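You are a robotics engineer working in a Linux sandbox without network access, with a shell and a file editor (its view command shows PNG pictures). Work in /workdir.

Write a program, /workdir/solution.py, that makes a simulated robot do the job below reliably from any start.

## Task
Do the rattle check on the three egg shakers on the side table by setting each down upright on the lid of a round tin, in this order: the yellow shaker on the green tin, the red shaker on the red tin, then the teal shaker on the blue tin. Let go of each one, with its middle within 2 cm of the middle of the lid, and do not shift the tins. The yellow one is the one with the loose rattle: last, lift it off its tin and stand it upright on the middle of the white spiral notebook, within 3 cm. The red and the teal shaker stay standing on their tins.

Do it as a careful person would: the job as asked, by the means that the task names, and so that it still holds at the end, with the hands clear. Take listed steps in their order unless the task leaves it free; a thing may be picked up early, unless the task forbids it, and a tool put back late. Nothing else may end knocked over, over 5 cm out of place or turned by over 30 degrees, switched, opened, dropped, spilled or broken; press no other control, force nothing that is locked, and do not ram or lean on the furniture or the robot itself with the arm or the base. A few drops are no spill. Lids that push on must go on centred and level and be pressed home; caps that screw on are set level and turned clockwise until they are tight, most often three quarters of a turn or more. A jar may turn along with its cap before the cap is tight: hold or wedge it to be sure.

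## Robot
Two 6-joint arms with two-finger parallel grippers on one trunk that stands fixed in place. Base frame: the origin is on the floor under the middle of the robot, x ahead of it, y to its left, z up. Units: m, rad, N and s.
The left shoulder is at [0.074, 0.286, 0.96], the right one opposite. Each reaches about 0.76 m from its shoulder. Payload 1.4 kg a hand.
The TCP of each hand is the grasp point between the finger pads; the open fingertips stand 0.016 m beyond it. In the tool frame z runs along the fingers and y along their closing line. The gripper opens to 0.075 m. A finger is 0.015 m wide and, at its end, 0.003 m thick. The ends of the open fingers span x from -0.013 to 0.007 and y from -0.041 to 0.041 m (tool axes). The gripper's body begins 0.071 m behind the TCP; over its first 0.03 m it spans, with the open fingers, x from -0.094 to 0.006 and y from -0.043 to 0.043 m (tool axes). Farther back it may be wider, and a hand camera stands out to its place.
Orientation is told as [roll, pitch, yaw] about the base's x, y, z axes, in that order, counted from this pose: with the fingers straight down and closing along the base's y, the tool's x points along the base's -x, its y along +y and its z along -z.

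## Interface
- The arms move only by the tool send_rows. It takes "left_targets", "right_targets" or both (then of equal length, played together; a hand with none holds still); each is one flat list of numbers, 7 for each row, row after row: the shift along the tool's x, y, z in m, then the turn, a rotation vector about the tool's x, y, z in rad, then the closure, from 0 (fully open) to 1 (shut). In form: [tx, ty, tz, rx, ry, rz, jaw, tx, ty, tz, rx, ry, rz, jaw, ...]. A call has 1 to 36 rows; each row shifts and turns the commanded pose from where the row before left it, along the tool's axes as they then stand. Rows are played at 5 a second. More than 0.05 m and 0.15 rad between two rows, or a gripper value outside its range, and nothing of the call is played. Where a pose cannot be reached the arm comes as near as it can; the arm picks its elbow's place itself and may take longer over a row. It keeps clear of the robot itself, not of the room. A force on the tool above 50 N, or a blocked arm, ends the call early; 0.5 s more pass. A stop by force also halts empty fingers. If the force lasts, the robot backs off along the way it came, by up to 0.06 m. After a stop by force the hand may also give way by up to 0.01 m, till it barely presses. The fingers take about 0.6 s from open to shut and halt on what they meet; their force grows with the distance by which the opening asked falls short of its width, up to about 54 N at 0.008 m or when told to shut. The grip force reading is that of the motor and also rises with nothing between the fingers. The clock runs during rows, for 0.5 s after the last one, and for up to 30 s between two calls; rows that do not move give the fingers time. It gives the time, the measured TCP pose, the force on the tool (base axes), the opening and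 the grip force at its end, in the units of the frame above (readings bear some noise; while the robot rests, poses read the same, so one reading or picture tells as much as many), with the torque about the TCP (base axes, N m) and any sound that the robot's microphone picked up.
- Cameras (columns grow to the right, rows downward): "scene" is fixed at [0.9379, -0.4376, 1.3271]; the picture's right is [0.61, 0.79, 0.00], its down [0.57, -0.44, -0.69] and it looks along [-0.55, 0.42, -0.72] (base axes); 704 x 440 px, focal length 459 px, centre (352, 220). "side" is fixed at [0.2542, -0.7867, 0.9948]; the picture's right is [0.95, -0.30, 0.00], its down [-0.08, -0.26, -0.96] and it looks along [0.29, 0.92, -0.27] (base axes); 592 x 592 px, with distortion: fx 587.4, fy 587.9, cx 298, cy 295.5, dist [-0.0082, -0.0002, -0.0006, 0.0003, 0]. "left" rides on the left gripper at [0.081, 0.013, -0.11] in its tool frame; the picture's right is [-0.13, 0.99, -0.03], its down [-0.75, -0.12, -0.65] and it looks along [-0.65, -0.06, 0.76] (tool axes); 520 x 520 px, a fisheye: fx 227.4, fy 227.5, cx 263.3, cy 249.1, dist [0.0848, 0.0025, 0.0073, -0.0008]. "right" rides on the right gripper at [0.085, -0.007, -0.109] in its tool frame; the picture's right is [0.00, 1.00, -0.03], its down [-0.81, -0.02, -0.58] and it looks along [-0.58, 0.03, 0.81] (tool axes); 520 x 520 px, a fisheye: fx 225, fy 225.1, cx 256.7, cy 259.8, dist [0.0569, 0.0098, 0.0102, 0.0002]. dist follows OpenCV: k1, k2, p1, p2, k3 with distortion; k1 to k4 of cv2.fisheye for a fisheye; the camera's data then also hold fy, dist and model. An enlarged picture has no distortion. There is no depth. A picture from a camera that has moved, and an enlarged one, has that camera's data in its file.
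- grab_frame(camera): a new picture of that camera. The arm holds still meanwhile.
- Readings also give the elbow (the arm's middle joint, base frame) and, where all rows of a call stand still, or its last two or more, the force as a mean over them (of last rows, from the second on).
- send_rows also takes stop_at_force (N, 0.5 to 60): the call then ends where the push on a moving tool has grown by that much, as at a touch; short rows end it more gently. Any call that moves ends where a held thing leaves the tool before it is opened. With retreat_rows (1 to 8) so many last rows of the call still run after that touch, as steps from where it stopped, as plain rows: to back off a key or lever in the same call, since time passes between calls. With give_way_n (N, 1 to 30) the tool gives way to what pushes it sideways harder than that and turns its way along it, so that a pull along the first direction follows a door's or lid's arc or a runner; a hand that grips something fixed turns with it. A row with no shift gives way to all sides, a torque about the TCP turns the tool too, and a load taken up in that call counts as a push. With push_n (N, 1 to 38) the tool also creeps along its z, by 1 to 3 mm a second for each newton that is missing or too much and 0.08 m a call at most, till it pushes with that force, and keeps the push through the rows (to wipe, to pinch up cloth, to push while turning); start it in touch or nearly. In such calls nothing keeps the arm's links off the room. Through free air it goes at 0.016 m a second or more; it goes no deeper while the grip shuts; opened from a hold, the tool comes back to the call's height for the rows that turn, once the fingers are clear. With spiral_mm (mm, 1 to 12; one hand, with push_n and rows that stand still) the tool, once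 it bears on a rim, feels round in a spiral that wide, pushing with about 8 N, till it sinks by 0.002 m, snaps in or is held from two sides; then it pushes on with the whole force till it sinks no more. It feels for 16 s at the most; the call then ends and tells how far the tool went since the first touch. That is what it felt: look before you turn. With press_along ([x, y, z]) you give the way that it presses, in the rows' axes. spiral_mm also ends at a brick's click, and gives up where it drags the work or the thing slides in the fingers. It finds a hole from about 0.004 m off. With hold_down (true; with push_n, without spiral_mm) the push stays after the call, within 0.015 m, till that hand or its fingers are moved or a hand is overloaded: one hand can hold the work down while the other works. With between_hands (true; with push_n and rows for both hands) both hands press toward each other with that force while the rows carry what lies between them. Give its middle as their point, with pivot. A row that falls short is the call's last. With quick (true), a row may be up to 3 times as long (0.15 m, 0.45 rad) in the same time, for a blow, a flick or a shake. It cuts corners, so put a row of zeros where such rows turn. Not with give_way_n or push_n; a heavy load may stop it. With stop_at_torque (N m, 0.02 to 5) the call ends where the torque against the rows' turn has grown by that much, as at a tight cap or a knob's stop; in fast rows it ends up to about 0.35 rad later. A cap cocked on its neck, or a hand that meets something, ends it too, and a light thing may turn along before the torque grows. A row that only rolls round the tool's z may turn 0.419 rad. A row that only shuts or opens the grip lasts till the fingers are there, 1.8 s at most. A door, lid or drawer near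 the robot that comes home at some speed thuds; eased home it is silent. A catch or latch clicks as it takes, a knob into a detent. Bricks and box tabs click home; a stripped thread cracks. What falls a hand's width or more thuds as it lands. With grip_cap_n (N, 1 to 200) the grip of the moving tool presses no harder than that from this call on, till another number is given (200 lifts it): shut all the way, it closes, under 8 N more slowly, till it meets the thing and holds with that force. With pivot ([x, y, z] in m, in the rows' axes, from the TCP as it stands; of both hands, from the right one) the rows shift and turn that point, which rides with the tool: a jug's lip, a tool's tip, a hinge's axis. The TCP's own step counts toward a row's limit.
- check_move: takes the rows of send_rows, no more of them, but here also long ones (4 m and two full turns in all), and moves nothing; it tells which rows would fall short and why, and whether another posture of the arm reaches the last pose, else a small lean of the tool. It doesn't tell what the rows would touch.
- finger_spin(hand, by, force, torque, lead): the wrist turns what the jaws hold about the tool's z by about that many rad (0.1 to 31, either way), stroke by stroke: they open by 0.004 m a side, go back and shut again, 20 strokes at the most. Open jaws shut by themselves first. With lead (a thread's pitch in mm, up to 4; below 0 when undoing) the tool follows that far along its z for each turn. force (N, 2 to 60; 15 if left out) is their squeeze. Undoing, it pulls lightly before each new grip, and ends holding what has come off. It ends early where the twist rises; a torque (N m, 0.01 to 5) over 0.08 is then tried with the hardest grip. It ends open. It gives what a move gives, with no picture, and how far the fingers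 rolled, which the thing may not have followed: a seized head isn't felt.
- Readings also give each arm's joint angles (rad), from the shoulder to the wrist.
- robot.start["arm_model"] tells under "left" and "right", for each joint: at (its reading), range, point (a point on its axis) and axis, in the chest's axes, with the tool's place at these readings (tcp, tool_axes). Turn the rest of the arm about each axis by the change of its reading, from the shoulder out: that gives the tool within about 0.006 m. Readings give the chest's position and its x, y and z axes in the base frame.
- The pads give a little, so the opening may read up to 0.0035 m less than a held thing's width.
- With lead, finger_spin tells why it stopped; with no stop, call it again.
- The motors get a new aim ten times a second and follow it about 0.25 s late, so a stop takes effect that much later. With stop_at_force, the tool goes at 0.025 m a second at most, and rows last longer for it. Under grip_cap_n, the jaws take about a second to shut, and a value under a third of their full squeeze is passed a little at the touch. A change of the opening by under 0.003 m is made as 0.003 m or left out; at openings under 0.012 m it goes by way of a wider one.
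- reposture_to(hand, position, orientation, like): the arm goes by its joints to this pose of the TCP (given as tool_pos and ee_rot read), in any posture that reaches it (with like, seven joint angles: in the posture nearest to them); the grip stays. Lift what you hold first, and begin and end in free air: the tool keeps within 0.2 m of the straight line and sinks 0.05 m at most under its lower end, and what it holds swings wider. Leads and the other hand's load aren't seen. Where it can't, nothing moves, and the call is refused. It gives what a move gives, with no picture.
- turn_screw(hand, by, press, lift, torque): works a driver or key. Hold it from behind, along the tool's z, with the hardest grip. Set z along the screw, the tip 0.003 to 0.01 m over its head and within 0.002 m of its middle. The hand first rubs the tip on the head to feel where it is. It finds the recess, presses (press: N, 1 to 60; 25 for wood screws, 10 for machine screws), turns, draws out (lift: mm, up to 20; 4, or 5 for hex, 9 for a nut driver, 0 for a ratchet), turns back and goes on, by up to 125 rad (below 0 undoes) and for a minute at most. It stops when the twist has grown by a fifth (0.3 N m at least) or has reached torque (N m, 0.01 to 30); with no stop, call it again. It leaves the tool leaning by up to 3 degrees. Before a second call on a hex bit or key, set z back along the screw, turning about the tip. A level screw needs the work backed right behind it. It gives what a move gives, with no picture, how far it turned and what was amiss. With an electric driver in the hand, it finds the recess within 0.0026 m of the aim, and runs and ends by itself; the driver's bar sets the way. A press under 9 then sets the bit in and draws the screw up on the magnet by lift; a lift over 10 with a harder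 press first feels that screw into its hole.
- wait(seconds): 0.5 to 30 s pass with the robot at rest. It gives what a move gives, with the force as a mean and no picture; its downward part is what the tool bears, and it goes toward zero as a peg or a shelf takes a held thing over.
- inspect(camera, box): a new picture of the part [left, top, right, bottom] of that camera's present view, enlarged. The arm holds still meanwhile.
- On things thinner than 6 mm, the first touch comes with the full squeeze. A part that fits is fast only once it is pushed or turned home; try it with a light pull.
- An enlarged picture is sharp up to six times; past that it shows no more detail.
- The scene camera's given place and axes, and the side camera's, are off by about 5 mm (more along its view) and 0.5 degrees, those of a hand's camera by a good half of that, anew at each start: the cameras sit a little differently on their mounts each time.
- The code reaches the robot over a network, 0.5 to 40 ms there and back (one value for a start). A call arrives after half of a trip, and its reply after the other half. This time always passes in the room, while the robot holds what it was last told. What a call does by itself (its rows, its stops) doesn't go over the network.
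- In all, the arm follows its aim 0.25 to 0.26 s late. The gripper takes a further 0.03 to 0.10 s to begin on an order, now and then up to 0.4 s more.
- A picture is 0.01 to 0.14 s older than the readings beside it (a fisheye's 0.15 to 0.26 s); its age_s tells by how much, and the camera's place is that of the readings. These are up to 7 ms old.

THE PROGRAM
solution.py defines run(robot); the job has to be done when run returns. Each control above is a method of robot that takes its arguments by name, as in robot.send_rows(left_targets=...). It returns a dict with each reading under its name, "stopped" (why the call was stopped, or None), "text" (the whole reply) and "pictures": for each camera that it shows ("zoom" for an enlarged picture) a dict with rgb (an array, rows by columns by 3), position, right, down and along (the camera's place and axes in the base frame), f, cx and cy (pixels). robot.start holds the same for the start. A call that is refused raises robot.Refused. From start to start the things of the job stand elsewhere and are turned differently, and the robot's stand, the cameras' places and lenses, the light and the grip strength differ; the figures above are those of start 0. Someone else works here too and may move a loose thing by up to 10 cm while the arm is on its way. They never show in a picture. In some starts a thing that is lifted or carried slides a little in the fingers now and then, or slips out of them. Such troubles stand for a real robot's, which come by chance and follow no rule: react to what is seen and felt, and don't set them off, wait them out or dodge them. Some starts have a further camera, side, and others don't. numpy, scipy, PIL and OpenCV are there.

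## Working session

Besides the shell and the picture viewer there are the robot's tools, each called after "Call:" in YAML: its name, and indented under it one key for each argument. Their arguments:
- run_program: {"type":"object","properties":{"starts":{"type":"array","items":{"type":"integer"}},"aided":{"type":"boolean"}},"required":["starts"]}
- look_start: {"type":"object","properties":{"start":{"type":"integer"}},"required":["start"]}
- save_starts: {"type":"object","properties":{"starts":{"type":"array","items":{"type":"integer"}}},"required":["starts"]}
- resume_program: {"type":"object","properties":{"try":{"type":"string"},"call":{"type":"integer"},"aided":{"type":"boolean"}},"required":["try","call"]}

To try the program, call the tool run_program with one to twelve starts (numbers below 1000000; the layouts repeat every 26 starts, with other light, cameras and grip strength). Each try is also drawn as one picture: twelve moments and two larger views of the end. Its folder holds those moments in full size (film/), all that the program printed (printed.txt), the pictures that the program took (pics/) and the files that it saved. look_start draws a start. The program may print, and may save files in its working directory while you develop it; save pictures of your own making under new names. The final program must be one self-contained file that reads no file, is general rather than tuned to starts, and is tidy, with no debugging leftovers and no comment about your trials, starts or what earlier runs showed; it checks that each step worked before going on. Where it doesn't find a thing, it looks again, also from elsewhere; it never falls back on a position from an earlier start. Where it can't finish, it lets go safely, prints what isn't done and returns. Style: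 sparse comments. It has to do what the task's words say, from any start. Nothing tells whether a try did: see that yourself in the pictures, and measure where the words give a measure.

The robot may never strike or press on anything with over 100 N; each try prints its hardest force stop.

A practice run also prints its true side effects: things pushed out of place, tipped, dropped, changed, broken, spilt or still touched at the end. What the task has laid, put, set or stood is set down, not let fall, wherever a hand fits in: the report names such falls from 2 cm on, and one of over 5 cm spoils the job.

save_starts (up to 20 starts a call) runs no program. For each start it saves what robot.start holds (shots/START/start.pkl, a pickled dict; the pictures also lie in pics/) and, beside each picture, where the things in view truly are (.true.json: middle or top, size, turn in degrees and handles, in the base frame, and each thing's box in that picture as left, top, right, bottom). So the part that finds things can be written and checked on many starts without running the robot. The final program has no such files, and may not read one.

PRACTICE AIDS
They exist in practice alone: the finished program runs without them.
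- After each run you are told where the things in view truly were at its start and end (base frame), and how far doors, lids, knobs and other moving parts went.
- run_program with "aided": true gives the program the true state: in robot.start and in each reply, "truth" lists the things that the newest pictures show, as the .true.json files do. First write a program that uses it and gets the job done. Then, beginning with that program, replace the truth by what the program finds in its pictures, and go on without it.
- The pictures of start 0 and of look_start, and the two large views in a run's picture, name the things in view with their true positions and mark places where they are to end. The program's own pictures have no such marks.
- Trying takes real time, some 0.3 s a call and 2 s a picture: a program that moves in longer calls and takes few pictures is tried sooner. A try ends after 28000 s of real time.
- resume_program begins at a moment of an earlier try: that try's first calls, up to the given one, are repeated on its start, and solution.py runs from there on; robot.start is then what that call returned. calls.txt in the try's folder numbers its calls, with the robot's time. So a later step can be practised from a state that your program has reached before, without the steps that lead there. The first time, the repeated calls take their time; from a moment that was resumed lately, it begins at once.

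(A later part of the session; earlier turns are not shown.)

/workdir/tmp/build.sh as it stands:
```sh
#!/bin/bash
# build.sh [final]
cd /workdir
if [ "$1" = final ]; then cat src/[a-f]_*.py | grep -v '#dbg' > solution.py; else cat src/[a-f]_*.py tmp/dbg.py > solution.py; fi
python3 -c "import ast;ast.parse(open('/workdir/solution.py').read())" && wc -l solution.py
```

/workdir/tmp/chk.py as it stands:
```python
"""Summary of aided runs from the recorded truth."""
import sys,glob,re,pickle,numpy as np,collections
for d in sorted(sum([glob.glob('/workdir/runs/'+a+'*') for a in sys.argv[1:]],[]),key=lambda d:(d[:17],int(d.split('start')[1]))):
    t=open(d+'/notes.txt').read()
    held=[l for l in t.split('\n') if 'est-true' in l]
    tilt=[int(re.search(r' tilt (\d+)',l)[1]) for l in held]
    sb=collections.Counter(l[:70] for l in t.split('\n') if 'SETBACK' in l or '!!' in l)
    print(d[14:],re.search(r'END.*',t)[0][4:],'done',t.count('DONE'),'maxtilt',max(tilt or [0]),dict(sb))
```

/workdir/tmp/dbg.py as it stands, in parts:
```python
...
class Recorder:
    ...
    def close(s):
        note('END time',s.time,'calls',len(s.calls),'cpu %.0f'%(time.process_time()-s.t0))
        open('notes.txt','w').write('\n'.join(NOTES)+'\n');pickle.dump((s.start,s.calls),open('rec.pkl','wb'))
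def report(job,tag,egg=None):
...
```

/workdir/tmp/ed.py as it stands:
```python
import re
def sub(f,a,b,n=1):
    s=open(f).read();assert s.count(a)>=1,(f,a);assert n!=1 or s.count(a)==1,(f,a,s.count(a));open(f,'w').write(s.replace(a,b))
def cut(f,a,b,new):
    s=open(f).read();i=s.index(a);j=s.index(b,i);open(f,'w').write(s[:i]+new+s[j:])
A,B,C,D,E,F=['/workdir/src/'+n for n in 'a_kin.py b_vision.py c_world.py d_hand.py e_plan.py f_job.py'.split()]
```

```bash
cd /workdir && grep -E "sink|down|lower|PLAN" runs/013_start10/notes.txt | cut -c1-140; grep -E "SETBACK|axis|found" runs/013_start25/notes.txt | cut -c1-220
```

```text
PLAN yellow shaker green tin None [0. 0. 1.] right tilt 32 place tilt 32 [-4.9  0.  -1. ]
   lower lack [  5.7  -3.8 -17.1] deg [-0.  -0.3  0.2]
   lower lack [  4.3  -4.2 -12.5] deg [-0.  -0.2 -0.1]
   lower lack [  2.3  -4.1 -12.2] deg [-0.1 -0.2 -0.3]
   sink gap 1.5 sunk 1.5 [ 0.6243 -0.059   0.6543] [2.8 1.4 7.5]
   sink gap 0.0 sunk 0.2 [ 0.6257 -0.0584  0.6541] [ 7.4  3.4 12.3]
   sink gap -0.2 sunk 0.4 [ 0.6255 -0.0585  0.6537] [10.5  4.7 16.9]
   down [1.  0.7 0.3] offset [ 0.  0. -0.]
PLAN red shaker red tin None [0. 0. 1.] right tilt 40 place tilt 40 [-5.3  0.  -0.7]
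   lower lack [  4.1  -0.7 -14.4] deg [ 0.1 -0.7  0.4]
   lower lack [  1.5  -1.4 -11. ] deg [ 0.1 -0.8  0.3]
   sink gap 3.2 sunk 3.0 [ 0.6879 -0.1366  0.6578] [2.  0.6 6.6]
   sink gap 0.2 sunk 0.8 [ 0.6878 -0.1362  0.657 ] [ 5.   1.8 10.8]
   sink gap -0.6 sunk 0.3 [ 0.6878 -0.1364  0.6567] [ 8.   2.4 15.5]
   down [ 4.5 -1.4  0.5] offset [ 0.  0. -0.]
PLAN teal shaker blue tin None [0. 0. 1.] left tilt 52 place tilt 61 [-1.3  0.   5.8]
   lower lack [ -2.4  -6.6 -48.3] deg [-0.2  0.5 -0.5]
   lower lack [ -0.2  -2.3 -17.9] deg [-0.3 -0.   0. ]
   sink gap 1.0 sunk 1.0 [ 0.6838 -0.0078  0.6429] [4.3 0.6 8.3]
   sink gap 0.0 sunk 0.3 [ 0.6843 -0.0081  0.6426] [ 7.2 -0.9 13. ]
   sink gap -0.3 sunk 0.1 [ 0.6847 -0.008   0.6425] [10.1 -2.  17.9]
   down [ 7.9 -4.9  0.6] offset [-9.9  4.8  0. ]
PLAN yellow shaker notebook None [0. 0. 1.] right tilt 32 place tilt 32 [-4.9  0.  -1. ]
   lower lack [ -4.3  -0.2 -19. ] deg [0.6 0.2 0.7]
   lower lack [ -2.2  -0.5 -11.5] deg [0.2 0.3 0.6]
   sink gap 2.5 sunk 2.5 [0.4189 0.0032 0.6422] [2.1 0.4 5.1]
   sink gap 0.0 sunk 1.1 [0.4183 0.003  0.6411] [5.5 3.6 9. ]
   sink gap -1.1 sunk 0.4 [0.4178 0.0031 0.6407] [ 9.1  7.1 13.6]
   sink gap -1.5 sunk 0.1 [0.4176 0.0031 0.6406] [12.9 10.5 18.5]
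   down [2.  0.3 0.6] offset [ 0.  0. -0.]
SETBACK the teal shaker is no longer as it was
   axis teal shaker 2 tilt 0 heading 0 fit 0.73 flipped 0.67 upright 0.73
  [59 t74.5] found rs?,ys,ts,gt?,rt,bt,nn z151 off [2. 2. 0.] dh-2.6 sc 1.026 1.054 | egg [0.574, 0.3, 0.637] tilt 0 est tilt 0 on table err [ 1.3  2.1 -3.9] up 0.5
```

```bash
cd /workdir && python3 - <<'E'
import sys;sys.path.insert(0,'tmp')
from ed import *
sub('tmp/dbg.py',"DROP=0","DROP=1")
sub('tmp/dbg.py',"pickle.dump((s.start,s.calls),open('rec.pkl','wb'))","pickle.dump((s.start,s.calls),open('rec.pkl','wb'));pickle.dump(REC.get('fits',[]),open('fits.pkl','wb'))")
E
tmp/build.sh; df -h /workdir | tail -1; du -sh runs
```

```text
1584 solution.py
/dev/vda        252G  5.5G   76G   7% /
4.0G	runs
```

Call:
run_program:
  starts: [1,2,3,4,5,7]
  aided: true

```text
start 1: the program ran to its end; ended at 253 s after 192 calls; force stops 0; side effects: none; picture: runs/014_start1/film.png
truly, at the start (base frame, m): egg shaker middle [0.44, -0.065, 0.594], turned -48.0 degrees; flux tin middle [0.509, 0.004, 0.577], turned -58.0 degrees; egg shaker middle [0.514, -0.132, 0.594], turned -64.0 degrees; tip cleaner tin middle [0.603, -0.065, 0.577], turned -38.0 degrees; egg shaker middle [0.5, 0.206, 0.594], turned -46.0 degrees; fader grease tin middle [0.598, 0.117, 0.577], turned -32.0 degrees; spiral notebook middle [0.37, 0.089, 0.572], turned -44.0 degrees; booth microphone plug middle [0.67, -0.227, 0.592], turned -54.0 degrees
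truly, at the end (base frame, m): egg shaker middle [0.371, 0.088, 0.605], turned -45.0 degrees; flux tin middle [0.51, 0.003, 0.577], turned -58.0 degrees; egg shaker middle [0.606, -0.064, 0.615], turned -60.0 degrees; tip cleaner tin middle [0.605, -0.065, 0.577], turned -38.0 degrees; egg shaker middle [0.599, 0.117, 0.615], turned -51.0 degrees; fader grease tin middle [0.599, 0.117, 0.577], turned -32.0 degrees; spiral notebook middle [0.37, 0.089, 0.572], turned -44.0 degrees; booth microphone plug middle [0.67, -0.227, 0.592], turned -54.0 degrees; booth microphone cable middle [0.808, -0.349, 0.734]
truly, parts that move: booth microphone plug latch turns from 0 (shut) to 11 (open) degrees: -0 at the start, -0 to -0 on the way, -0 at the end

start 2: the program ran to its end; ended at 206 s after 167 calls; force stops 0; side effects: none; picture: runs/014_start2/film.png
truly, at the start (base frame, m): egg shaker middle [0.451, -0.043, 0.63], turned -38.0 degrees; flux tin middle [0.531, 0.037, 0.612], turned -51.0 degrees; egg shaker middle [0.56, -0.129, 0.63], turned -50.0 degrees; tip cleaner tin middle [0.649, -0.04, 0.612], turned -46.0 degrees; egg shaker middle [0.512, 0.244, 0.63], turned -42.0 degrees; fader grease tin middle [0.614, 0.143, 0.612], turned -46.0 degrees; spiral notebook middle [0.388, 0.109, 0.607], turned -39.0 degrees; booth microphone plug middle [0.716, -0.186, 0.629], turned -46.0 degrees
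truly, at the end (base frame, m): egg shaker middle [0.39, 0.11, 0.642], turned -3.0 degrees; flux tin middle [0.531, 0.037, 0.612], turned -51.0 degrees; egg shaker middle [0.651, -0.038, 0.652], turned -45.0 degrees; tip cleaner tin middle [0.653, -0.038, 0.612], turned -46.0 degrees; egg shaker middle [0.614, 0.139, 0.652], turned 118.0 degrees; fader grease tin middle [0.619, 0.14, 0.612], turned -45.0 degrees; spiral notebook middle [0.388, 0.109, 0.607], turned -39.0 degrees
truly, parts that move: booth microphone plug latch turns from 0 (shut) to 11 (open) degrees: -0 at the start, -0 to -0 on the way, -0 at the end

start 3: the program ran to its end; ended at 168 s after 140 calls; force stops 1, the hardest at 61 N; side effects: none; picture: runs/014_start3/film.png
truly, at the start (base frame, m): egg shaker middle [0.446, -0.037, 0.657], turned -64.0 degrees; flux tin middle [0.543, 0.066, 0.639], turned -54.0 degrees; egg shaker middle [0.529, -0.113, 0.657], turned -62.0 degrees; tip cleaner tin middle [0.646, -0.035, 0.639], turned -46.0 degrees; egg shaker middle [0.526, 0.266, 0.657], turned -47.0 degrees; fader grease tin middle [0.625, 0.162, 0.639], turned -53.0 degrees; spiral notebook middle [0.371, 0.133, 0.633], turned -46.0 degrees
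truly, at the end (base frame, m): egg shaker middle [0.372, 0.138, 0.67], turned -43.0 degrees; flux tin middle [0.543, 0.066, 0.639], turned -54.0 degrees; egg shaker middle [0.65, -0.033, 0.68], turned -56.0 degrees; tip cleaner tin middle [0.646, -0.035, 0.639], turned -47.0 degrees; egg shaker middle [0.626, 0.164, 0.68], turned -57.0 degrees; fader grease tin middle [0.625, 0.162, 0.639], turned -53.0 degrees; spiral notebook middle [0.371, 0.133, 0.633], turned -46.0 degrees
truly, parts that move: booth microphone plug latch turns from 0 (shut) to 11 (open) degrees: -0 at the start, -0 to -0 on the way, -0 at the end

start 4: the program ran to its end; ended at 157 s after 126 calls; force stops 0; side effects: none; picture: runs/014_start4/film.png
truly, at the start (base frame, m): egg shaker middle [0.438, 0.053, 0.655], turned 127.0 degrees; flux tin middle [0.498, 0.131, 0.637], turned 67.0 degrees; egg shaker middle [0.554, -0.12, 0.655], turned 155.0 degrees; tip cleaner tin middle [0.584, 0.016, 0.637], turned 120.0 degrees; egg shaker middle [0.497, 0.297, 0.655], turned 87.0 degrees; fader grease tin middle [0.638, 0.206, 0.637], turned 143.0 degrees; spiral notebook middle [0.34, 0.181, 0.632], turned -36.0 degrees
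truly, at the end (base frame, m): egg shaker middle [0.342, 0.175, 0.668], turned 153.0 degrees; flux tin middle [0.499, 0.131, 0.637], turned 67.0 degrees; egg shaker middle [0.586, 0.018, 0.678], turned 165.0 degrees; tip cleaner tin middle [0.586, 0.018, 0.637], turned 120.0 degrees; egg shaker middle [0.639, 0.206, 0.678], turned 134.0 degrees; fader grease tin middle [0.639, 0.206, 0.637], turned 143.0 degrees; spiral notebook middle [0.34, 0.181, 0.632], turned -36.0 degrees
truly, parts that move: booth microphone plug latch turns from 0 (shut) to 11 (open) degrees: -0 at the start, -0 to -0 on the way, -0 at the end

start 5: the program ran to its end; ended at 315 s after 188 calls; force stops 2, the hardest at 50 N; side effects: shaker teal tipped; picture: runs/014_start5/film.png
truly, at the start (base frame, m): egg shaker middle [0.478, -0.082, 0.588], turned -46.0 degrees; flux tin middle [0.561, -0.023, 0.572], turned -53.0 degrees; egg shaker middle [0.574, -0.16, 0.588], turned -28.0 degrees; tip cleaner tin middle [0.649, -0.073, 0.572], turned -53.0 degrees; egg shaker middle [0.523, 0.176, 0.588], turned -40.0 degrees; fader grease tin middle [0.626, 0.086, 0.572], turned -55.0 degrees; spiral notebook middle [0.408, 0.047, 0.567], turned -40.0 degrees
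truly, at the end (base frame, m): egg shaker middle [0.564, -0.02, 0.609], turned -17.0 degrees; flux tin middle [0.563, -0.022, 0.572], turned -53.0 degrees; egg shaker middle [0.65, -0.073, 0.609], turned -23.0 degrees; tip cleaner tin middle [0.652, -0.072, 0.572], turned -53.0 degrees; egg shaker middle [0.628, 0.168, 0.581], turned -103.0 degrees; fader grease tin middle [0.627, 0.084, 0.572], turned -55.0 degrees; spiral notebook middle [0.408, 0.047, 0.567], turned -40.0 degrees; earbud case middle [0.838, -0.088, 0.567], turned -40.0 degrees; phone charger middle [0.352, 0.412, 0.444], turned -40.0 degrees; booth microphone plug middle [0.764, -0.221, 0.587], turned -47.0 degrees
truly, parts that move: booth microphone plug latch turns from 0 (shut) to 11 (open) degrees: -0 at the start, -0 to -0 on the way, -0 at the end
Stopped: the teal shaker is no longer as it was
Not done: the teal shaker on the blue tin
Not done: the yellow shaker on the notebook

start 7: the program ran to its end; ended at 320 s after 186 calls; force stops 0; side effects: shaker red tipped; picture: runs/014_start7/film.png
truly, at the start (base frame, m): egg shaker middle [0.528, -0.088, 0.636], turned -32.0 degrees; flux tin middle [0.593, 0.006, 0.619], turned -58.0 degrees; egg shaker middle [0.611, -0.186, 0.636], turned -46.0 degrees; tip cleaner tin middle [0.694, -0.093, 0.619], turned -39.0 degrees; egg shaker middle [0.569, 0.196, 0.636], turned -42.0 degrees; fader grease tin middle [0.677, 0.111, 0.619], turned -42.0 degrees; spiral notebook middle [0.44, 0.063, 0.614], turned -38.0 degrees
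truly, at the end (base frame, m): egg shaker middle [0.593, 0.007, 0.659], turned -22.0 degrees; flux tin middle [0.593, 0.006, 0.619], turned -58.0 degrees; egg shaker middle [0.529, -0.142, 0.631], turned -18.0 degrees; tip cleaner tin middle [0.694, -0.092, 0.619], turned -39.0 degrees; egg shaker middle [0.569, 0.196, 0.636], turned -42.0 degrees; fader grease tin middle [0.677, 0.111, 0.619], turned -42.0 degrees; spiral notebook middle [0.44, 0.063, 0.614], turned -38.0 degrees; booth microphone plug middle [0.807, -0.217, 0.635], turned -70.0 degrees
truly, parts that move: booth microphone plug latch turns from 0 (shut) to 11 (open) degrees: -0 at the start, -0 to -0 on the way, -0 at the end
Stopped: the red shaker is not to be seen
Not done: the red shaker on the red tin
Not done: the teal shaker on the blue tin
Not done: the yellow shaker on the notebook
```

```bash
cd /workdir && python3 tmp/chk.py 014; for s in 1 2 3 4; do echo == $s; grep -E "SETBACK|axis|found|PLAN|plans|!!" runs/014_start$s/notes.txt | cut -c1-230; done
```

```text
014_start1 time 253.4 calls 191 cpu 52 done 4 maxtilt 100 {'   !! cut short test drop [] [-0.0426 -0.034  -0.0071]': 1, 'SETBACK the arm did not get where it should': 1}
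014_start2 time 205.6 calls 166 cpu 32 done 4 maxtilt 78 {'   !! cut short test drop [] [-0.0387  0.0414  0.0016]': 1, 'SETBACK the arm did not get where it should': 1}
014_start3 time 167.9 calls 139 cpu 23 done 4 maxtilt 18 {'   !! cut short test drop [] [ 0.0127 -0.0089  0.013 ]': 1, 'SETBACK the arm did not get where it should': 1, '   !! cut short stopped in row 9 (right hand): the force on the tool p': 1}
014_start4 time 156.6 calls 125 cpu 18 done 4 maxtilt 1 {'   !! cut short test drop [] [-0.0475  0.0319  0.0026]': 1, 'SETBACK the arm did not get where it should': 1}
014_start5 time 314.7 calls 187 cpu 148 done 2 maxtilt 1 {'SETBACK the yellow shaker is no longer as it was': 1, '   !! cut short test drop [] [-0.0292  0.0288  0.0053]': 1, 'SETBACK the arm did not get where it should': 3, 'SETBACK the teal shaker is no longer as it was': 3, 'SETBACK the hand was stopped': 8, '   !! cut short stopped in row 7 (left hand): the force on the tool pa': 1, '   !! cut short stopped in row 5 (left hand): the force on the tool pa': 1}
014_start7 time 319.6 calls 185 cpu 129 done 1 maxtilt 173 {'   !! cut short test drop [] [-0.0235 -0.0309  0.0046]': 1, 'SETBACK the arm did not get where it should': 1, 'SETBACK the red shaker is no longer as it was': 3}
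== 1
   plans [np.float64(0.2)]
PLAN yellow shaker green tin None [0. 0. 1.] left tilt 32 place tilt 32 [-4.8  0.  -0.8]
   !! cut short test drop [] [-0.0426 -0.034  -0.0071]
SETBACK the arm did not get where it should
  [18 t30.9] found rs,ts,gt,rt,bt,nn z148 off [ -5.  18. -17.] dh-6.4 sc 0.957 0.977 | egg [0.449, 0.007, 0.587] tilt 99 est tilt 0 on table err [ 10.  -32.9   0.4] up -7.5
   axis yellow shaker 1 tilt 99 heading 123 fit 0.87 flipped 0.86 upright 0.52
  [21 t34.2] found ts,rs,ys,rt,bt,gt,nn z159 off [ -5.  16. -14.] dh-6.3 sc 0.958 0.978 | egg [0.449, 0.007, 0.587] tilt 99 est tilt 99 on table err [-8.4 -0.7 -5. ] up -7.5
   plans [np.float64(32.6), np.float64(42.4)]
PLAN yellow shaker table [ 0.4181 -0.0515] [-1.   0.  -0.2] left tilt 21 place tilt 15 [4.8 0.  7.6]
   axis yellow shaker 2 tilt 99 heading 120 fit 0.82 flipped 0.72 upright 0.53
   axis yellow shaker 3 tilt 99 heading 120 fit 0.77 flipped 0.65 upright 0.48
   axis yellow shaker 4 tilt 99 heading 120 fit 0.75 flipped 0.63 upright 0.48
   axis yellow shaker 5 tilt 99 heading 120 fit 0.74 flipped 0.62 upright 0.49
   axis yellow shaker 6 tilt 99 heading 120 fit 0.73 flipped 0.62 upright 0.50
   axis yellow shaker 1 tilt 99 heading 183 fit 0.63 flipped 0.60 upright 0.56
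   axis yellow shaker 2 tilt 99 heading 183 fit 0.62 flipped 0.58 upright 0.57
   axis yellow shaker 4 tilt 99 heading 183 fit 0.68 flipped 0.60 upright 0.52
  [48 t76.7] found rs,ts,ys,bt,rt,gt,nn z136 off [ -3.  18. -10.] dh-4.5 sc 0.957 0.976 | egg [0.43, -0.048, 0.587] tilt 99 est tilt 99 on table err [-9.2  0.2 -2.3] up -7.5
   plans [np.float64(19.7)]
PLAN yellow shaker table [ 0.4181 -0.062 ] [0. 0. 1.] left tilt 53 place tilt 40 [3.9 0.  5.7]
   axis yellow shaker 5 tilt 99 heading 183 fit 0.70 flipped 0.59 upright 0.54
   axis yellow shaker 6 tilt 99 heading 183 fit 0.69 flipped 0.56 upright 0.53
   axis yellow shaker 7 tilt 99 heading 186 fit 0.70 flipped 0.58 upright 0.51
   axis yellow shaker 8 tilt 99 heading 186 fit 0.70 flipped 0.59 upright 0.50
   axis yellow shaker 9 tilt 99 heading 183 fit 0.70 flipped 0.61 upright 0.48
   axis yellow shaker 9 tilt 99 heading 183 fit 0.71 flipped 0.63 upright 0.45
   axis yellow shaker 9 tilt 99 heading 183 fit 0.72 flipped 0.66 upright 0.43
   axis yellow shaker 2 tilt 0 heading 0 fit 0.82 flipped 0.53 upright 0.82
  [81 t120.1] found rs,ts,ys,bt,rt,gt,nn z140 off [ 4. 16. -9.] dh-3.9 sc 0.954 0.975 | egg [0.431, -0.064, 0.594] tilt 0 est tilt 0 on table err [-10.   -0.2  -4.2] up -0.5
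   plans [np.float64(0.2)]
PLAN yellow shaker green tin None [0. 0. 1.] left tilt 32 place tilt 32 [-4.8  0.  -0.8]
   plans [np.float64(0.2)]
PLAN red shaker red tin None [0. 0. 1.] right tilt 32 place tilt 32 [-4.8  0.  -0.8]
   plans [np.float64(0.2)]
PLAN teal shaker blue tin None [0. 0. 1.] left tilt 40 place tilt 40 [-5.1  0.  -0.6]
   plans [np.float64(0.8)]
PLAN yellow shaker notebook None [0. 0. 1.] left tilt 36 place tilt 36 [-5.   0.  -0.7]
== 2
   plans [np.float64(0.0)]
PLAN yellow shaker green tin None [0. 0. 1.] left tilt 32 place tilt 32 [-4.9  0.  -1. ]
   plans [np.float64(0.1)]
PLAN red shaker red tin None [0. 0. 1.] right tilt 42 place tilt 42 [-5.3  0.  -0.6]
   plans [np.float64(0.0)]
PLAN teal shaker blue tin None [0. 0. 1.] left tilt 32 place tilt 32 [-4.9  0.  -1. ]
   !! cut short test drop [] [-0.0387  0.0414  0.0016]
SETBACK the arm did not get where it should
  [75 t96.4] found rs,ys,rt,gt?,bt,nn z139 off [-3. -0. -1.] dh-4.1 sc 1.009 1.028 | egg [0.522, 0.181, 0.624] tilt 78 est tilt 0 on table err [51.1  0.4  1.1] up -6.0
   axis teal shaker 3 tilt 78 heading 231 fit 0.66 flipped 0.67 upright 0.40
  [79 t100.3] found rs,ys,ts,gt?,rt,bt,nn z149 off [-0. -0. -2.] dh-4.7 sc 1.011 1.030 | egg [0.522, 0.181, 0.624] tilt 78 est tilt 78 on table err [ 1.1 -1.1 -4.7] up -6.0
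   plans [np.float64(12.1)]
PLAN teal shaker table [0.507  0.2407] [0. 0. 1.] left tilt 24 place tilt 51 [-1.4  0.   5.9]
   axis teal shaker 4 tilt 78 heading 228 fit 0.66 flipped 0.63 upright 0.41
   axis teal shaker 5 tilt 78 heading 225 fit 0.64 flipped 0.62 upright 0.41
   axis teal shaker 6 tilt 78 heading 225 fit 0.65 flipped 0.61 upright 0.44
   axis teal shaker 7 tilt 78 heading 225 fit 0.65 flipped 0.61 upright 0.45
   axis teal shaker 8 tilt 78 heading 225 fit 0.64 flipped 0.60 upright 0.47
   axis teal shaker 3 tilt 0 heading 0 fit 0.73 flipped 0.50 upright 0.73
  [107 t139.9] found ts,ys,rs,rt,gt?,bt,nn z145 off [-0. -0.  2.] dh-5.0 sc 1.011 1.031 | egg [0.507, 0.24, 0.63] tilt 0 est tilt 0 on table err [ 1.1 -1.4 -5.7] up 0.0
   plans [np.float64(0.0)]
PLAN teal shaker blue tin None [0. 0. 1.] left tilt 32 place tilt 32 [-4.9  0.  -1. ]
   plans [np.float64(0.5)]
PLAN yellow shaker notebook None [0. 0. 1.] right tilt 32 place tilt 32 [-4.9  0.  -1. ]
== 3
   plans [np.float64(0.0)]
PLAN yellow shaker green tin None [0. 0. 1.] right tilt 32 place tilt 32 [-4.9  0.  -1.1]
   plans [np.float64(0.1)]
PLAN red shaker red tin None [0. 0. 1.] right tilt 42 place tilt 42 [-5.4  0.  -0.7]
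   plans [np.float64(0.0)]
PLAN teal shaker blue tin None [0. 0. 1.] left tilt 32 place tilt 32 [-4.9  0.  -1.1]
   plans [np.float64(0.3)]
PLAN yellow shaker notebook None [0. 0. 1.] right tilt 32 place tilt 32 [-4.9  0.  -1.1]
   !! cut short test drop [] [ 0.0127 -0.0089  0.013 ]
SETBACK the arm did not get where it should
   !! cut short stopped in row 9 (right hand): the force on the tool passed its limit at 61 N (the readings are from after the stop); the commanded pose is now the measured one ['at 61 N (the readings are from after the stop); the
   axis yellow shaker 2 tilt 0 heading 0 fit 0.72 flipped 0.49 upright 0.72
  [108 t134.4] found rs?,ys,ts,bt,rt,gt,nn z129 off [-6. -7. -5.] dh-2.6 sc 1.039 1.068 | egg [0.531, -0.064, 0.657] tilt 0 est tilt 0 on table err [-4.8 -4.5 -3.5] up 0.0
   plans [np.float64(0.3)]
PLAN yellow shaker notebook None [0. 0. 1.] right tilt 32 place tilt 32 [-4.9  0.  -1.1]
== 4
   plans [np.float64(0.0)]
PLAN yellow shaker green tin None [0. 0. 1.] left tilt 32 place tilt 32 [-4.9  0.  -1.1]
   plans [np.float64(0.0)]
PLAN red shaker red tin None [0. 0. 1.] right tilt 34 place tilt 34 [-5.  0. -1.]
   plans [np.float64(0.4)]
PLAN teal shaker blue tin None [0. 0. 1.] left tilt 44 place tilt 44 [-5.5  0.  -0.6]
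   !! cut short test drop [] [-0.0475  0.0319  0.0026]
SETBACK the arm did not get where it should
   axis teal shaker 1 tilt 0 heading 0 fit 0.71 flipped 0.54 upright 0.71
  [70 t93.4] found ts?,rt,rs?,bt,nn z139 off [ 2. -7.  8.] dh-5.1 sc 1.048 1.065 | egg [0.574, 0.248, 0.655] tilt 0 est tilt 0 on table err [ 9.  -6.  -4.7] up -0.5
   plans [np.float64(0.4)]
PLAN teal shaker blue tin None [0. 0. 1.] left tilt 44 place tilt 44 [-5.5  0.  -0.6]
   plans [np.float64(0.3)]
PLAN yellow shaker notebook None [0. 0. 1.] right tilt 34 place tilt 34 [-5.  0. -1.]
```

```bash
cd /workdir && for s in 5 7; do echo == $s; grep -E "SETBACK|axis|found|PLAN|plans|!!" runs/014_start$s/notes.txt | sed -e 's/off \[.*| egg/egg/' | cut -c1-200; done
```

```text
== 5
   plans [np.float64(0.2)]
PLAN yellow shaker green tin None [0. 0. 1.] right tilt 32 place tilt 32 [-4.7  0.  -0.8]
SETBACK the yellow shaker is no longer as it was
   axis yellow shaker 3 tilt 0 heading 0 fit 0.75 flipped 0.48 upright 0.75
  [8 t10.0] found rs,ys,ts,rt,bt,gt,nn z142 egg [0.531, -0.121, 0.588] tilt 0 est tilt 0 on table err [-3.9 -0.4 -0.7] up -0.0
   plans [np.float64(0.3)]
PLAN yellow shaker green tin None [0. 0. 1.] right tilt 28 place tilt 28 [-4.5  0.  -0.9]
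   plans [np.float64(0.2)]
PLAN red shaker red tin None [0. 0. 1.] right tilt 40 place tilt 40 [-5.1  0.  -0.5]
   plans [np.float64(0.2)]
PLAN teal shaker blue tin None [0. 0. 1.] left tilt 34 place tilt 34 [-4.8  0.  -0.7]
   !! cut short test drop [] [-0.0292  0.0288  0.0053]
SETBACK the arm did not get where it should
   axis teal shaker 1 tilt 106 heading 336 fit 0.72 flipped 0.65 upright 0.28
  [79 t99.4] found rs?,ts,ys,rt,gt?,bt,nn z134 egg [0.628, 0.168, 0.581] tilt 99 est tilt 106 on table err [-7.3 -3.3 -0.1] up -7.0
   plans [np.float64(36.5), np.float64(46.6)]
PLAN teal shaker table [ 0.4803 -0.091 ] [-0.5 -0.9 -0.2] left tilt 43 place tilt 39 [0.6 0.  9.6]
   axis teal shaker 2 tilt 99 heading 330 fit 0.65 flipped 0.62 upright 0.31
   axis teal shaker 3 tilt 99 heading 327 fit 0.63 flipped 0.62 upright 0.31
   axis teal shaker 4 tilt 99 heading 327 fit 0.63 flipped 0.61 upright 0.29
   axis teal shaker 5 tilt 99 heading 324 fit 0.62 flipped 0.61 upright 0.28
SETBACK the teal shaker is no longer as it was
   axis teal shaker 8 tilt 99 heading 327 fit 0.64 flipped 0.62 upright 0.31
  [92 t122.5] found rs?,rt,ts,ys,gt?,bt,nn z121 egg [0.628, 0.168, 0.581] tilt 99 est tilt 99 on table err [-7.5 -2.6 -0.4] up -7.0
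   plans [np.float64(36.4), np.float64(46.5)]
PLAN teal shaker table [ 0.4793 -0.091 ] [-0.5 -0.9 -0.2] left tilt 47 place tilt 39 [0.6 0.  9.6]
   axis teal shaker 9 tilt 99 heading 327 fit 0.64 flipped 0.63 upright 0.32
SETBACK the hand was stopped
   axis teal shaker 11 tilt 99 heading 330 fit 0.65 flipped 0.62 upright 0.33
  [99 t137.8] found rs?,ts,ys,rt,gt?,bt,nn z127 egg [0.628, 0.168, 0.581] tilt 99 est tilt 99 on table err [-7.8 -2.8  0.1] up -7.0
   plans [np.float64(36.2), np.float64(46.3)]
PLAN teal shaker table [ 0.4793 -0.091 ] [-0.5 -0.9 -0.2] left tilt 47 place tilt 39 [0.6 0.  9.6]
   axis teal shaker 9 tilt 99 heading 330 fit 0.67 flipped 0.62 upright 0.34
SETBACK the hand was stopped
   axis teal shaker 11 tilt 99 heading 330 fit 0.67 flipped 0.60 upright 0.36
  [106 t152.4] found rs?,ts,ys,rt,gt?,bt,nn z127 egg [0.628, 0.168, 0.581] tilt 99 est tilt 99 on table err [-7.9 -2.9  0. ] up -7.0
   plans [np.float64(36.2), np.float64(46.3)]
PLAN teal shaker table [ 0.4793 -0.091 ] [-0.5 -0.9 -0.2] left tilt 47 place tilt 39 [0.6 0.  9.6]
   axis teal shaker 9 tilt 99 heading 330 fit 0.64 flipped 0.59 upright 0.35
   axis teal shaker 9 tilt 99 heading 330 fit 0.62 flipped 0.59 upright 0.34
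   axis teal shaker 9 tilt 99 heading 330 fit 0.61 flipped 0.61 upright 0.33
   axis teal shaker 9 tilt 99 heading 330 fit 0.60 flipped 0.62 upright 0.32
   axis teal shaker 9 tilt 78 heading 153 fit 0.61 flipped 0.57 upright 0.32
SETBACK the teal shaker is no longer as it was
   axis teal shaker 11 tilt 99 heading 327 fit 0.58 flipped 0.60 upright 0.33
  [120 t174.8] found ys,ts,rs?,gt?,rt,bt,nn z54 egg [0.628, 0.168, 0.581] tilt 99 est tilt 99 on table err [-7.3 -2.  -1. ] up -7.0
   plans [np.float64(36.5), np.float64(46.6)]
PLAN teal shaker table [ 0.4793 -0.091 ] [-0.5 -0.9 -0.2] left tilt 47 place tilt 39 [0.6 0.  9.6]
SETBACK the arm did not get where it should
   axis teal shaker 11 tilt 99 heading 327 fit 0.62 flipped 0.61 upright 0.32
  [125 t188.0] found rs?,ts,ys,rt,gt?,bt,nn z169 egg [0.628, 0.168, 0.581] tilt 99 est tilt 99 on table err [-7.5 -2.3 -0.7] up -7.0
   plans [np.float64(36.4), np.float64(46.5)]
PLAN teal shaker table [ 0.4793 -0.091 ] [-0.5 -0.9 -0.2] left tilt 47 place tilt 39 [0.6 0.  9.6]
   !! cut short stopped in row 7 (left hand): the force on the tool passed its limit at 50 N (the readings are from after the stop); the commanded pose is now the measured one ['at 50 N (the readings 
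SETBACK the arm did not get where it should
   axis teal shaker 11 tilt 99 heading 330 fit 0.66 flipped 0.61 upright 0.35
  [129 t198.8] found rs?,ts,ys,rt,gt?,bt,nn z178 egg [0.628, 0.168, 0.581] tilt 99 est tilt 99 on table err [-7.6 -2.7 -0.4] up -7.0
   plans [np.float64(36.2), np.float64(46.3)]
PLAN teal shaker table [ 0.4793 -0.091 ] [-0.5 -0.9 -0.2] left tilt 47 place tilt 39 [0.6 0.  9.6]
   axis teal shaker 9 tilt 99 heading 330 fit 0.67 flipped 0.60 upright 0.36
SETBACK the hand was stopped
   axis teal shaker 11 tilt 99 heading 330 fit 0.68 flipped 0.61 upright 0.34
  [136 t214.5] found rs?,ts,ys,rt,gt?,bt,nn z107 egg [0.628, 0.168, 0.581] tilt 99 est tilt 99 on table err [-7.4 -2.3 -0.3] up -7.0
   plans [np.float64(36.2), np.float64(46.3)]
PLAN teal shaker table [ 0.4793 -0.091 ] [-0.5 -0.9 -0.2] left tilt 47 place tilt 39 [0.6 0.  9.6]
   axis teal shaker 9 tilt 99 heading 330 fit 0.67 flipped 0.59 upright 0.35
   axis teal shaker 9 tilt 99 heading 330 fit 0.65 flipped 0.59 upright 0.34
SETBACK the hand was stopped
   axis teal shaker 11 tilt 99 heading 330 fit 0.63 flipped 0.57 upright 0.34
  [145 t231.1] found rs?,ts,ys,rt,gt?,bt,nn z108 egg [0.628, 0.168, 0.581] tilt 99 est tilt 99 on table err [-7.6 -2.1 -0.3] up -7.0
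   plans [np.float64(36.2), np.float64(46.3)]
PLAN teal shaker table [ 0.4793 -0.091 ] [-0.5 -0.9 -0.2] left tilt 47 place tilt 39 [0.6 0.  9.6]
   axis teal shaker 9 tilt 99 heading 330 fit 0.62 flipped 0.57 upright 0.33
   axis teal shaker 9 tilt 99 heading 330 fit 0.59 flipped 0.58 upright 0.33
SETBACK the hand was stopped
   axis teal shaker 11 tilt 99 heading 330 fit 0.59 flipped 0.58 upright 0.33
  [154 t247.8] found rs?,ts,ys,rt,gt?,bt,nn z108 egg [0.628, 0.168, 0.581] tilt 99 est tilt 99 on table err [-7.7 -2.1 -0.3] up -7.0
   plans [np.float64(36.2), np.float64(46.3)]
PLAN teal shaker table [ 0.4793 -0.091 ] [-0.5 -0.9 -0.2] left tilt 47 place tilt 39 [0.6 0.  9.6]
   axis teal shaker 9 tilt 99 heading 330 fit 0.60 flipped 0.57 upright 0.34
   axis teal shaker 9 tilt 99 heading 330 fit 0.58 flipped 0.57 upright 0.33
SETBACK the hand was stopped
   axis teal shaker 11 tilt 99 heading 330 fit 0.59 flipped 0.56 upright 0.35
  [163 t264.6] found rs?,ts,ys,rt,gt?,bt,nn z108 egg [0.628, 0.168, 0.581] tilt 99 est tilt 99 on table err [-7.6 -2.  -0.4] up -7.0
   plans [np.float64(36.2), np.float64(46.3)]
PLAN teal shaker table [ 0.4793 -0.091 ] [-0.5 -0.9 -0.2] left tilt 47 place tilt 39 [0.6 0.  9.6]
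   axis teal shaker 9 tilt 99 heading 330 fit 0.60 flipped 0.58 upright 0.35
   axis teal shaker 9 tilt 99 heading 330 fit 0.58 flipped 0.59 upright 0.33
   !! cut short stopped in row 5 (left hand): the force on the tool passed its limit at 50 N (the readings are from after the stop); the commanded pose is now the measured one ['at 50 N (the readings 
SETBACK the hand was stopped
   axis teal shaker 11 tilt 99 heading 330 fit 0.61 flipped 0.60 upright 0.31
  [172 t281.4] found rs?,ts,ys,rt,bt,gt?,nn z134 egg [0.628, 0.168, 0.581] tilt 99 est tilt 99 on table err [-8.  -2.1 -0.2] up -7.0
   plans [np.float64(36.2), np.float64(46.3)]
PLAN teal shaker table [ 0.4793 -0.091 ] [-0.5 -0.9 -0.2] left tilt 47 place tilt 39 [0.6 0.  9.6]
   axis teal shaker 9 tilt 99 heading 330 fit 0.63 flipped 0.61 upright 0.32
   axis teal shaker 9 tilt 99 heading 330 fit 0.61 flipped 0.63 upright 0.30
SETBACK the hand was stopped
   axis teal shaker 11 tilt 99 heading 330 fit 0.62 flipped 0.63 upright 0.29
  [181 t298.4] found rs?,ts,ys,rt,gt?,bt,nn z106 egg [0.628, 0.168, 0.581] tilt 99 est tilt 99 on table err [-7.9 -1.8 -0.3] up -7.0
   plans [np.float64(36.2), np.float64(46.3)]
PLAN teal shaker table [ 0.4793 -0.091 ] [-0.5 -0.9 -0.2] left tilt 47 place tilt 39 [0.6 0.  9.6]
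   axis teal shaker 9 tilt 99 heading 330 fit 0.64 flipped 0.64 upright 0.32
   axis teal shaker 9 tilt 78 heading 153 fit 0.63 flipped 0.60 upright 0.31
SETBACK the teal shaker is no longer as it was
== 7
   plans [np.float64(0.0)]
PLAN yellow shaker green tin None [0. 0. 1.] right tilt 34 place tilt 34 [-5.   0.  -0.9]
   plans [np.float64(0.3)]
PLAN red shaker red tin None [0. 0. 1.] right tilt 46 place tilt 46 [-5.5  0.  -0.5]
   !! cut short test drop [] [-0.0235 -0.0309  0.0046]
SETBACK the arm did not get where it should
  [43 t58.0] found ts,ys,gt?,rt,bt?,nn z131 egg [0.694, -0.171, 0.629] tilt 99 est tilt 0 on table err [-25.2  49.8   3.3] up -8.0
  [47 t64.0] found ts,ys,gt?,rt,bt,nn z145 egg [0.694, -0.171, 0.629] tilt 99 est tilt 0 on table err [-25.2  49.8   3.4] up -8.0
  [51 t70.4] found ts,ys,gt?,rt,bt,nn z162 egg [0.694, -0.171, 0.629] tilt 99 est tilt 0 on table err [-25.2  49.8   3.5] up -8.0
  [56 t81.3] found ts,ys,gt?,bt,rt,nn z150 egg [0.694, -0.171, 0.629] tilt 99 est tilt 0 on table err [-25.2  49.8   5.2] up -8.0
   axis red shaker 1 tilt 99 heading 87 fit 0.74 flipped 0.74 upright 0.36
  [60 t88.0] found ts,ys,gt?,rt,bt,nn z152 egg [0.694, -0.171, 0.629] tilt 99 est tilt 99 on table err [-25.2  49.8  -1.1] up -8.0
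   axis red shaker 2 tilt 99 heading 33 fit 0.72 flipped 0.65 upright 0.46
  [64 t93.2] found ts?,gt?,rs,ys,rt?,bt,nn z166 egg [0.694, -0.171, 0.629] tilt 99 est tilt 99 on table err [-13.2  10.6   6.1] up -8.0
   plans [np.float64(32.7), np.float64(38.4)]
PLAN red shaker table [ 0.5531 -0.1364] [-0.5  0.9 -0.2] right tilt 36 place tilt 34 [-1.1  0.  10.4]
   axis red shaker 2 tilt 64 heading 204 fit 0.65 flipped 0.63 upright 0.50
SETBACK the red shaker is no longer as it was
   axis red shaker 4 tilt 120 heading 24 fit 0.58 flipped 0.56 upright 0.47
  [71 t114.3] found rs?,ys,ts,gt?,rt,bt,nn z125 egg [0.694, -0.171, 0.629] tilt 99 est tilt 120 on table err [-4.5 -1.6 -2.6] up -8.0
   plans [np.float64(59.4)]
PLAN red shaker table [ 0.5625 -0.1464] [ 0.9  0.5 -0.2] right tilt 37 place tilt 57 [ 0.1  0.  11.2]
   axis red shaker 5 tilt 120 heading 27 fit 0.60 flipped 0.58 upright 0.47
   axis red shaker 6 tilt 120 heading 27 fit 0.62 flipped 0.59 upright 0.45
   axis red shaker 7 tilt 120 heading 27 fit 0.62 flipped 0.59 upright 0.44
   axis red shaker 8 tilt 120 heading 27 fit 0.61 flipped 0.58 upright 0.42
   axis red shaker 9 tilt 99 heading 21 fit 0.58 flipped 0.59 upright 0.42
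SETBACK the red shaker is no longer as it was
   axis red shaker 11 tilt 99 heading 21 fit 0.60 flipped 0.57 upright 0.41
  [85 t136.4] found rs,ts,ys,gt?,bt,rt,nn z130 egg [0.694, -0.171, 0.629] tilt 99 est tilt 99 on table err [-3.2 -1.3 -2.5] up -8.0
   plans [np.float64(34.2), np.float64(38.8)]
PLAN red shaker table [ 0.5123 -0.0764] [ 0.5 -0.9 -0.2] right tilt 45 place tilt 45 [-0.6  0.  10.9]
   axis red shaker 9 tilt 99 heading 21 fit 0.59 flipped 0.60 upright 0.39
   axis red shaker 9 tilt 99 heading 21 fit 0.62 flipped 0.59 upright 0.39
   axis red shaker 9 tilt 99 heading 21 fit 0.67 flipped 0.61 upright 0.39
   axis red shaker 9 tilt 99 heading 21 fit 0.68 flipped 0.64 upright 0.40
   axis red shaker 9 tilt 99 heading 21 fit 0.69 flipped 0.65 upright 0.41
   axis red shaker 9 tilt 99 heading 18 fit 0.69 flipped 0.65 upright 0.42
   axis red shaker 1 tilt 92 heading 297 fit 0.86 flipped 0.83 upright 0.41
   axis red shaker 2 tilt 99 heading 297 fit 0.67 flipped 0.66 upright 0.40
   axis red shaker 5 tilt 99 heading 300 fit 0.59 flipped 0.57 upright 0.41
  [117 t184.7] found rs,ts,ys,gt?,rt,bt?,nn z132 egg [0.512, -0.082, 0.629] tilt 99 est tilt 99 on table err [-3.1  0.9 -1.8] up -8.0
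   plans [np.float64(20.9)]
PLAN red shaker table [ 0.5023 -0.0864] [0. 0. 1.] right tilt 51 place tilt 39 [4.2 0.  5.6]
   axis red shaker 6 tilt 99 heading 300 fit 0.58 flipped 0.55 upright 0.41
   axis red shaker 7 tilt 99 heading 303 fit 0.56 flipped 0.55 upright 0.40
   axis red shaker 8 tilt 99 heading 117 fit 0.58 flipped 0.57 upright 0.40
SETBACK the red shaker is no longer as it was
   axis red shaker 10 tilt 99 heading 117 fit 0.57 flipped 0.57 upright 0.41
  [128 t207.2] found rs?,ys,ts,bt,gt?,rt?,nn z135 egg [0.512, -0.082, 0.629] tilt 99 est tilt 99 on table err [-4.9  3.4 -0.6] up -8.0
   plans [np.float64(24.8), np.float64(28.0)]
PLAN red shaker table [ 0.5023 -0.0864] [0. 0. 1.] right tilt 51 place tilt 39 [4.2 0.  5.6]
   axis red shaker 9 tilt 99 heading 117 fit 0.57 flipped 0.55 upright 0.41
   axis red shaker 9 tilt 99 heading 117 fit 0.56 flipped 0.54 upright 0.41
   axis red shaker 9 tilt 99 heading 117 fit 0.57 flipped 0.55 upright 0.41
   axis red shaker 9 tilt 99 heading 117 fit 0.60 flipped 0.59 upright 0.40
   axis red shaker 9 tilt 99 heading 117 fit 0.62 flipped 0.62 upright 0.40
  [157 t255.5] found ts,ys,rt,bt,nn z136 egg [0.529, -0.142, 0.631] tilt 78 est tilt 0 on table err [-29.8  60.8   0.4] up -6.0
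  [161 t268.6] found ts,rt,bt,ys,gt?,nn z148 egg [0.529, -0.142, 0.631] tilt 78 est tilt 0 on table err [-29.8  60.8   0.7] up -6.0
  [165 t275.1] found ts,ys,gt?,rt,bt,nn z160 egg [0.529, -0.142, 0.631] tilt 78 est tilt 0 on table err [-29.8  60.8   0.9] up -6.0
  [170 t287.2] found ts,ys,gt?,bt,rt,nn z165 egg [0.529, -0.142, 0.631] tilt 78 est tilt 0 on table err [-29.8  60.8   1. ] up -6.0
  [174 t293.4] found ts,ys,rt?,gt?,bt,nn z153 egg [0.529, -0.142, 0.631] tilt 78 est tilt 0 on table err [-29.8  60.8   1. ] up -6.0
  [178 t299.8] found ts,ys,gt?,bt,rt,nn z165 egg [0.529, -0.142, 0.631] tilt 78 est tilt 0 on table err [-29.8  60.8   1.1] up -6.0
  [183 t311.9] found ts,ys,gt?,rt,bt,nn z158 egg [0.529, -0.142, 0.631] tilt 78 est tilt 0 on table err [-29.8  60.8   1.1] up -6.0
```

```bash
cd /workdir; cat tmp/calls.py; grep -n -B8 -A3 "force on the tool" runs/014_start3/notes.txt | cut -c1-260; ls runs/014_start3 runs/014_start3/film; python3 tmp/calls.py 014_start3 99 108
```

```text
import pickle,sys,numpy as np
np.set_printoptions(precision=4,suppress=True,linewidth=250)
s,c=pickle.load(open(f'runs/{sys.argv[1]}/rec.pkl','rb'))
for i in range(int(sys.argv[2]),int(sys.argv[3])):
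    n,kw,r=c[i-1]
    print(i,n,{k:(v if not k.endswith('targets') else len(v)//7) for k,v in kw.items()})
    if n=='send_rows':
        side=[k for k in kw if k.endswith('targets')][0].split('_')[0]
        print('    ',r['time'],r['stopped'],{k[len(side)+1:]:r[k] for k in r if k.startswith(side) and 'elbow' not in k})
        ex=[l for l in r['text'].split('\n') if not l.startswith(('left','right','time','chest'))]
        print('    ',ex)
114-   route 1.9 [array([0.538, 0.063, 0.075]), array([0.362, 0.13 , 0.075]), array([0.362, 0.13 , 0.054])]
115-   !! cut short test drop [] [ 0.0127 -0.0089  0.013 ]
116-SETBACK the arm did not get where it should
117-   route 1.3 [array([0.374, 0.121, 0.067]), array([0.539, 0.063, 0.065]), array([0.539, 0.063, 0.065])]
118-   held 0.22 0.04 [ -5.2  -6.8 -14.1] 0.0409
119-  [92 t115.0] look rs,rt?,gt? z79 off [-3. -7. -8.] dh-3.2 sc 1.041 1.071 | egg [0.55, 0.08, 0.685] tilt 2 up 28.0 est-true [-5.5 -6.1 24.2] esttilt 1
120-   lower lack [ -1.9  -8.2 -32.5] deg [-1.   0.7 -0. ]
121-   route 1.4 [array([0.549, 0.071, 0.074]), array([ 0.431, -0.04 ,  0.05 ]), array([ 0.431, -0.04 ,  0.041])]
122:   !! cut short stopped in row 9 (right hand): the force on the tool passed its limit at 61 N (the readings are from after the stop); the commanded pose is now the measured one ['at 61 N (the readings are from after the stop); the commanded pose is now the
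123-   route 1.3 [array([0.473, 0.001, 0.053]), array([ 0.48 , -0.089,  0.05 ]), array([ 0.48 , -0.089,  0.041])]
124-   held 0.27 0.02 [ -2.8  -6.3 -11.9] 0.0409
125-  [96 t121.1] look gt z53 off [-5. -6. -4.] dh-3.4 sc 1.041 1.071 | egg [0.501, -0.075, 0.659] tilt 18 up 2.0 est-true [-10.7  -7.   23.2] esttilt 1
runs/014_start3:
calls.txt
film
film.png
fits.pkl
notes.txt
pics
printed.txt
rec.pkl
solution.py

runs/014_start3/film:
00_0s.png
01_14s.png
02_32s.png
03_45s.png
04_57s.png
05_68s.png
06_85s.png
07_99s.png
08_112s.png
09_125s.png
10_153s.png
11_168s.png
99 send_rows {'right_targets': 2}
     124.6 None {'tool_pos': [0.5041, -0.0741, 0.6778], 'ee_rot': [0.01, -0.675, 0.452], 'wrist_force': [-3.0, -0.6, 8.3], 'ft_torque': [-0.07, 0.02, -0.01], 'gripper_width': 0.0409, 'gripper_force': 15.9, 'joint angles': [0.469, 1.0, 0.0, 1.792, -0.326, 1.571, 0.014], "joints allow a turn about the tool's z of": [2.094, -2.094]}
     ['stops so far: 1, the hardest at 61 N']
100 send_rows {'right_targets': 2}
     125.5 None {'tool_pos': [0.5045, -0.0737, 0.6778], 'ee_rot': [0.01, -0.681, 0.452], 'wrist_force': [-0.3, 0.0, 10.3], 'ft_torque': [0.0, 0.02, 0.07], 'gripper_width': 0.0409, 'gripper_force': 16.4, 'joint angles': [0.469, 1.002, 0.0, 1.794, -0.335, 1.573, 0.014], "joints allow a turn about the tool's z of": [2.094, -2.094]}
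     ['stops so far: 1, the hardest at 61 N']
101 send_rows {'right_targets': 2}
     126.4 None {'tool_pos': [0.5045, -0.0735, 0.6776], 'ee_rot': [0.01, -0.683, 0.452], 'wrist_force': [-1.5, 0.0, 10.1], 'ft_torque': [0.03, 0.04, 0.03], 'gripper_width': 0.0409, 'gripper_force': 16.0, 'joint angles': [0.471, 1.002, 0.0, 1.796, -0.339, 1.573, 0.014], "joints allow a turn about the tool's z of": [2.094, -2.094]}
     ['stops so far: 1, the hardest at 61 N']
102 send_rows {'right_targets': 2}
     127.3 None {'tool_pos': [0.5052, -0.0731, 0.677], 'ee_rot': [0.01, -0.688, 0.452], 'wrist_force': [-2.4, -0.6, 13.0], 'ft_torque': [0.06, -0.04, 0.04], 'gripper_width': 0.0409, 'gripper_force': 16.3, 'joint angles': [0.469, 1.005, 0.0, 1.798, -0.347, 1.573, 0.014], "joints allow a turn about the tool's z of": [2.094, -2.094]}
     ['stops so far: 1, the hardest at 61 N']
103 send_rows {'right_targets': 2}
     128.2 None {'tool_pos': [0.5058, -0.0728, 0.6768], 'ee_rot': [0.01, -0.695, 0.452], 'wrist_force': [-0.8, 0.4, 11.6], 'ft_torque': [0.01, -0.02, 0.02], 'gripper_width': 0.0409, 'gripper_force': 15.8, 'joint angles': [0.469, 1.007, 0.0, 1.799, -0.36, 1.573, 0.014], "joints allow a turn about the tool's z of": [2.094, -2.094]}
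     ['stops so far: 1, the hardest at 61 N']
104 send_rows {'right_targets': 7}
     130.1 None {'tool_pos': [0.5075, -0.0729, 0.6783], 'ee_rot': [0.011, -0.684, 0.45], 'wrist_force': [-4.5, -2.4, 8.4], 'ft_torque': [0.0, -0.01, 0.02], 'gripper_width': 0.0409, 'gripper_force': 15.9, 'joint angles': [0.468, 1.005, 0.0, 1.782, -0.332, 1.571, 0.014], "joints allow a turn about the tool's z of": [2.094, -2.094]}
     ['stops so far: 1, the hardest at 61 N']
105 send_rows {'right_targets': 4, 'grip_cap_n': 18}
     131.7 None {'tool_pos': [0.4912, -0.0811, 0.6598], 'ee_rot': [0.01, -0.609, 0.452], 'wrist_force': [-0.6, 1.7, 1.8], 'mean force': [-1.46, -0.15, 3.33], 'ft_torque': [0.04, -0.07, 0.02], 'gripper_width': 0.0749, 'gripper_force': 0.1, 'joint angles': [0.468, 1.035, 0.0, 1.78, -0.283, 1.571, 0.014], "joints allow a turn about the tool's z of": [2.094, -2.094]}
     ['stops so far: 1, the hardest at 61 N']
106 send_rows {'right_targets': 11}
     134.4 None {'tool_pos': [0.4906, -0.0831, 0.7589], 'ee_rot': [0.007, -0.558, 0.45], 'wrist_force': [0.0, -0.2, -1.9], 'ft_torque': [0.04, -0.03, 0.03], 'gripper_width': 0.0749, 'gripper_force': 0.0, 'joint angles': [0.466, 0.759, 0.0, 1.77, 0.054, 1.571, 0.012], "joints allow a turn about the tool's z of": [2.094, -2.094]}
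     ['stops so far: 1, the hardest at 61 N']
107 inspect {'camera': 'scene', 'box': [267, 194, 579, 425]}
```

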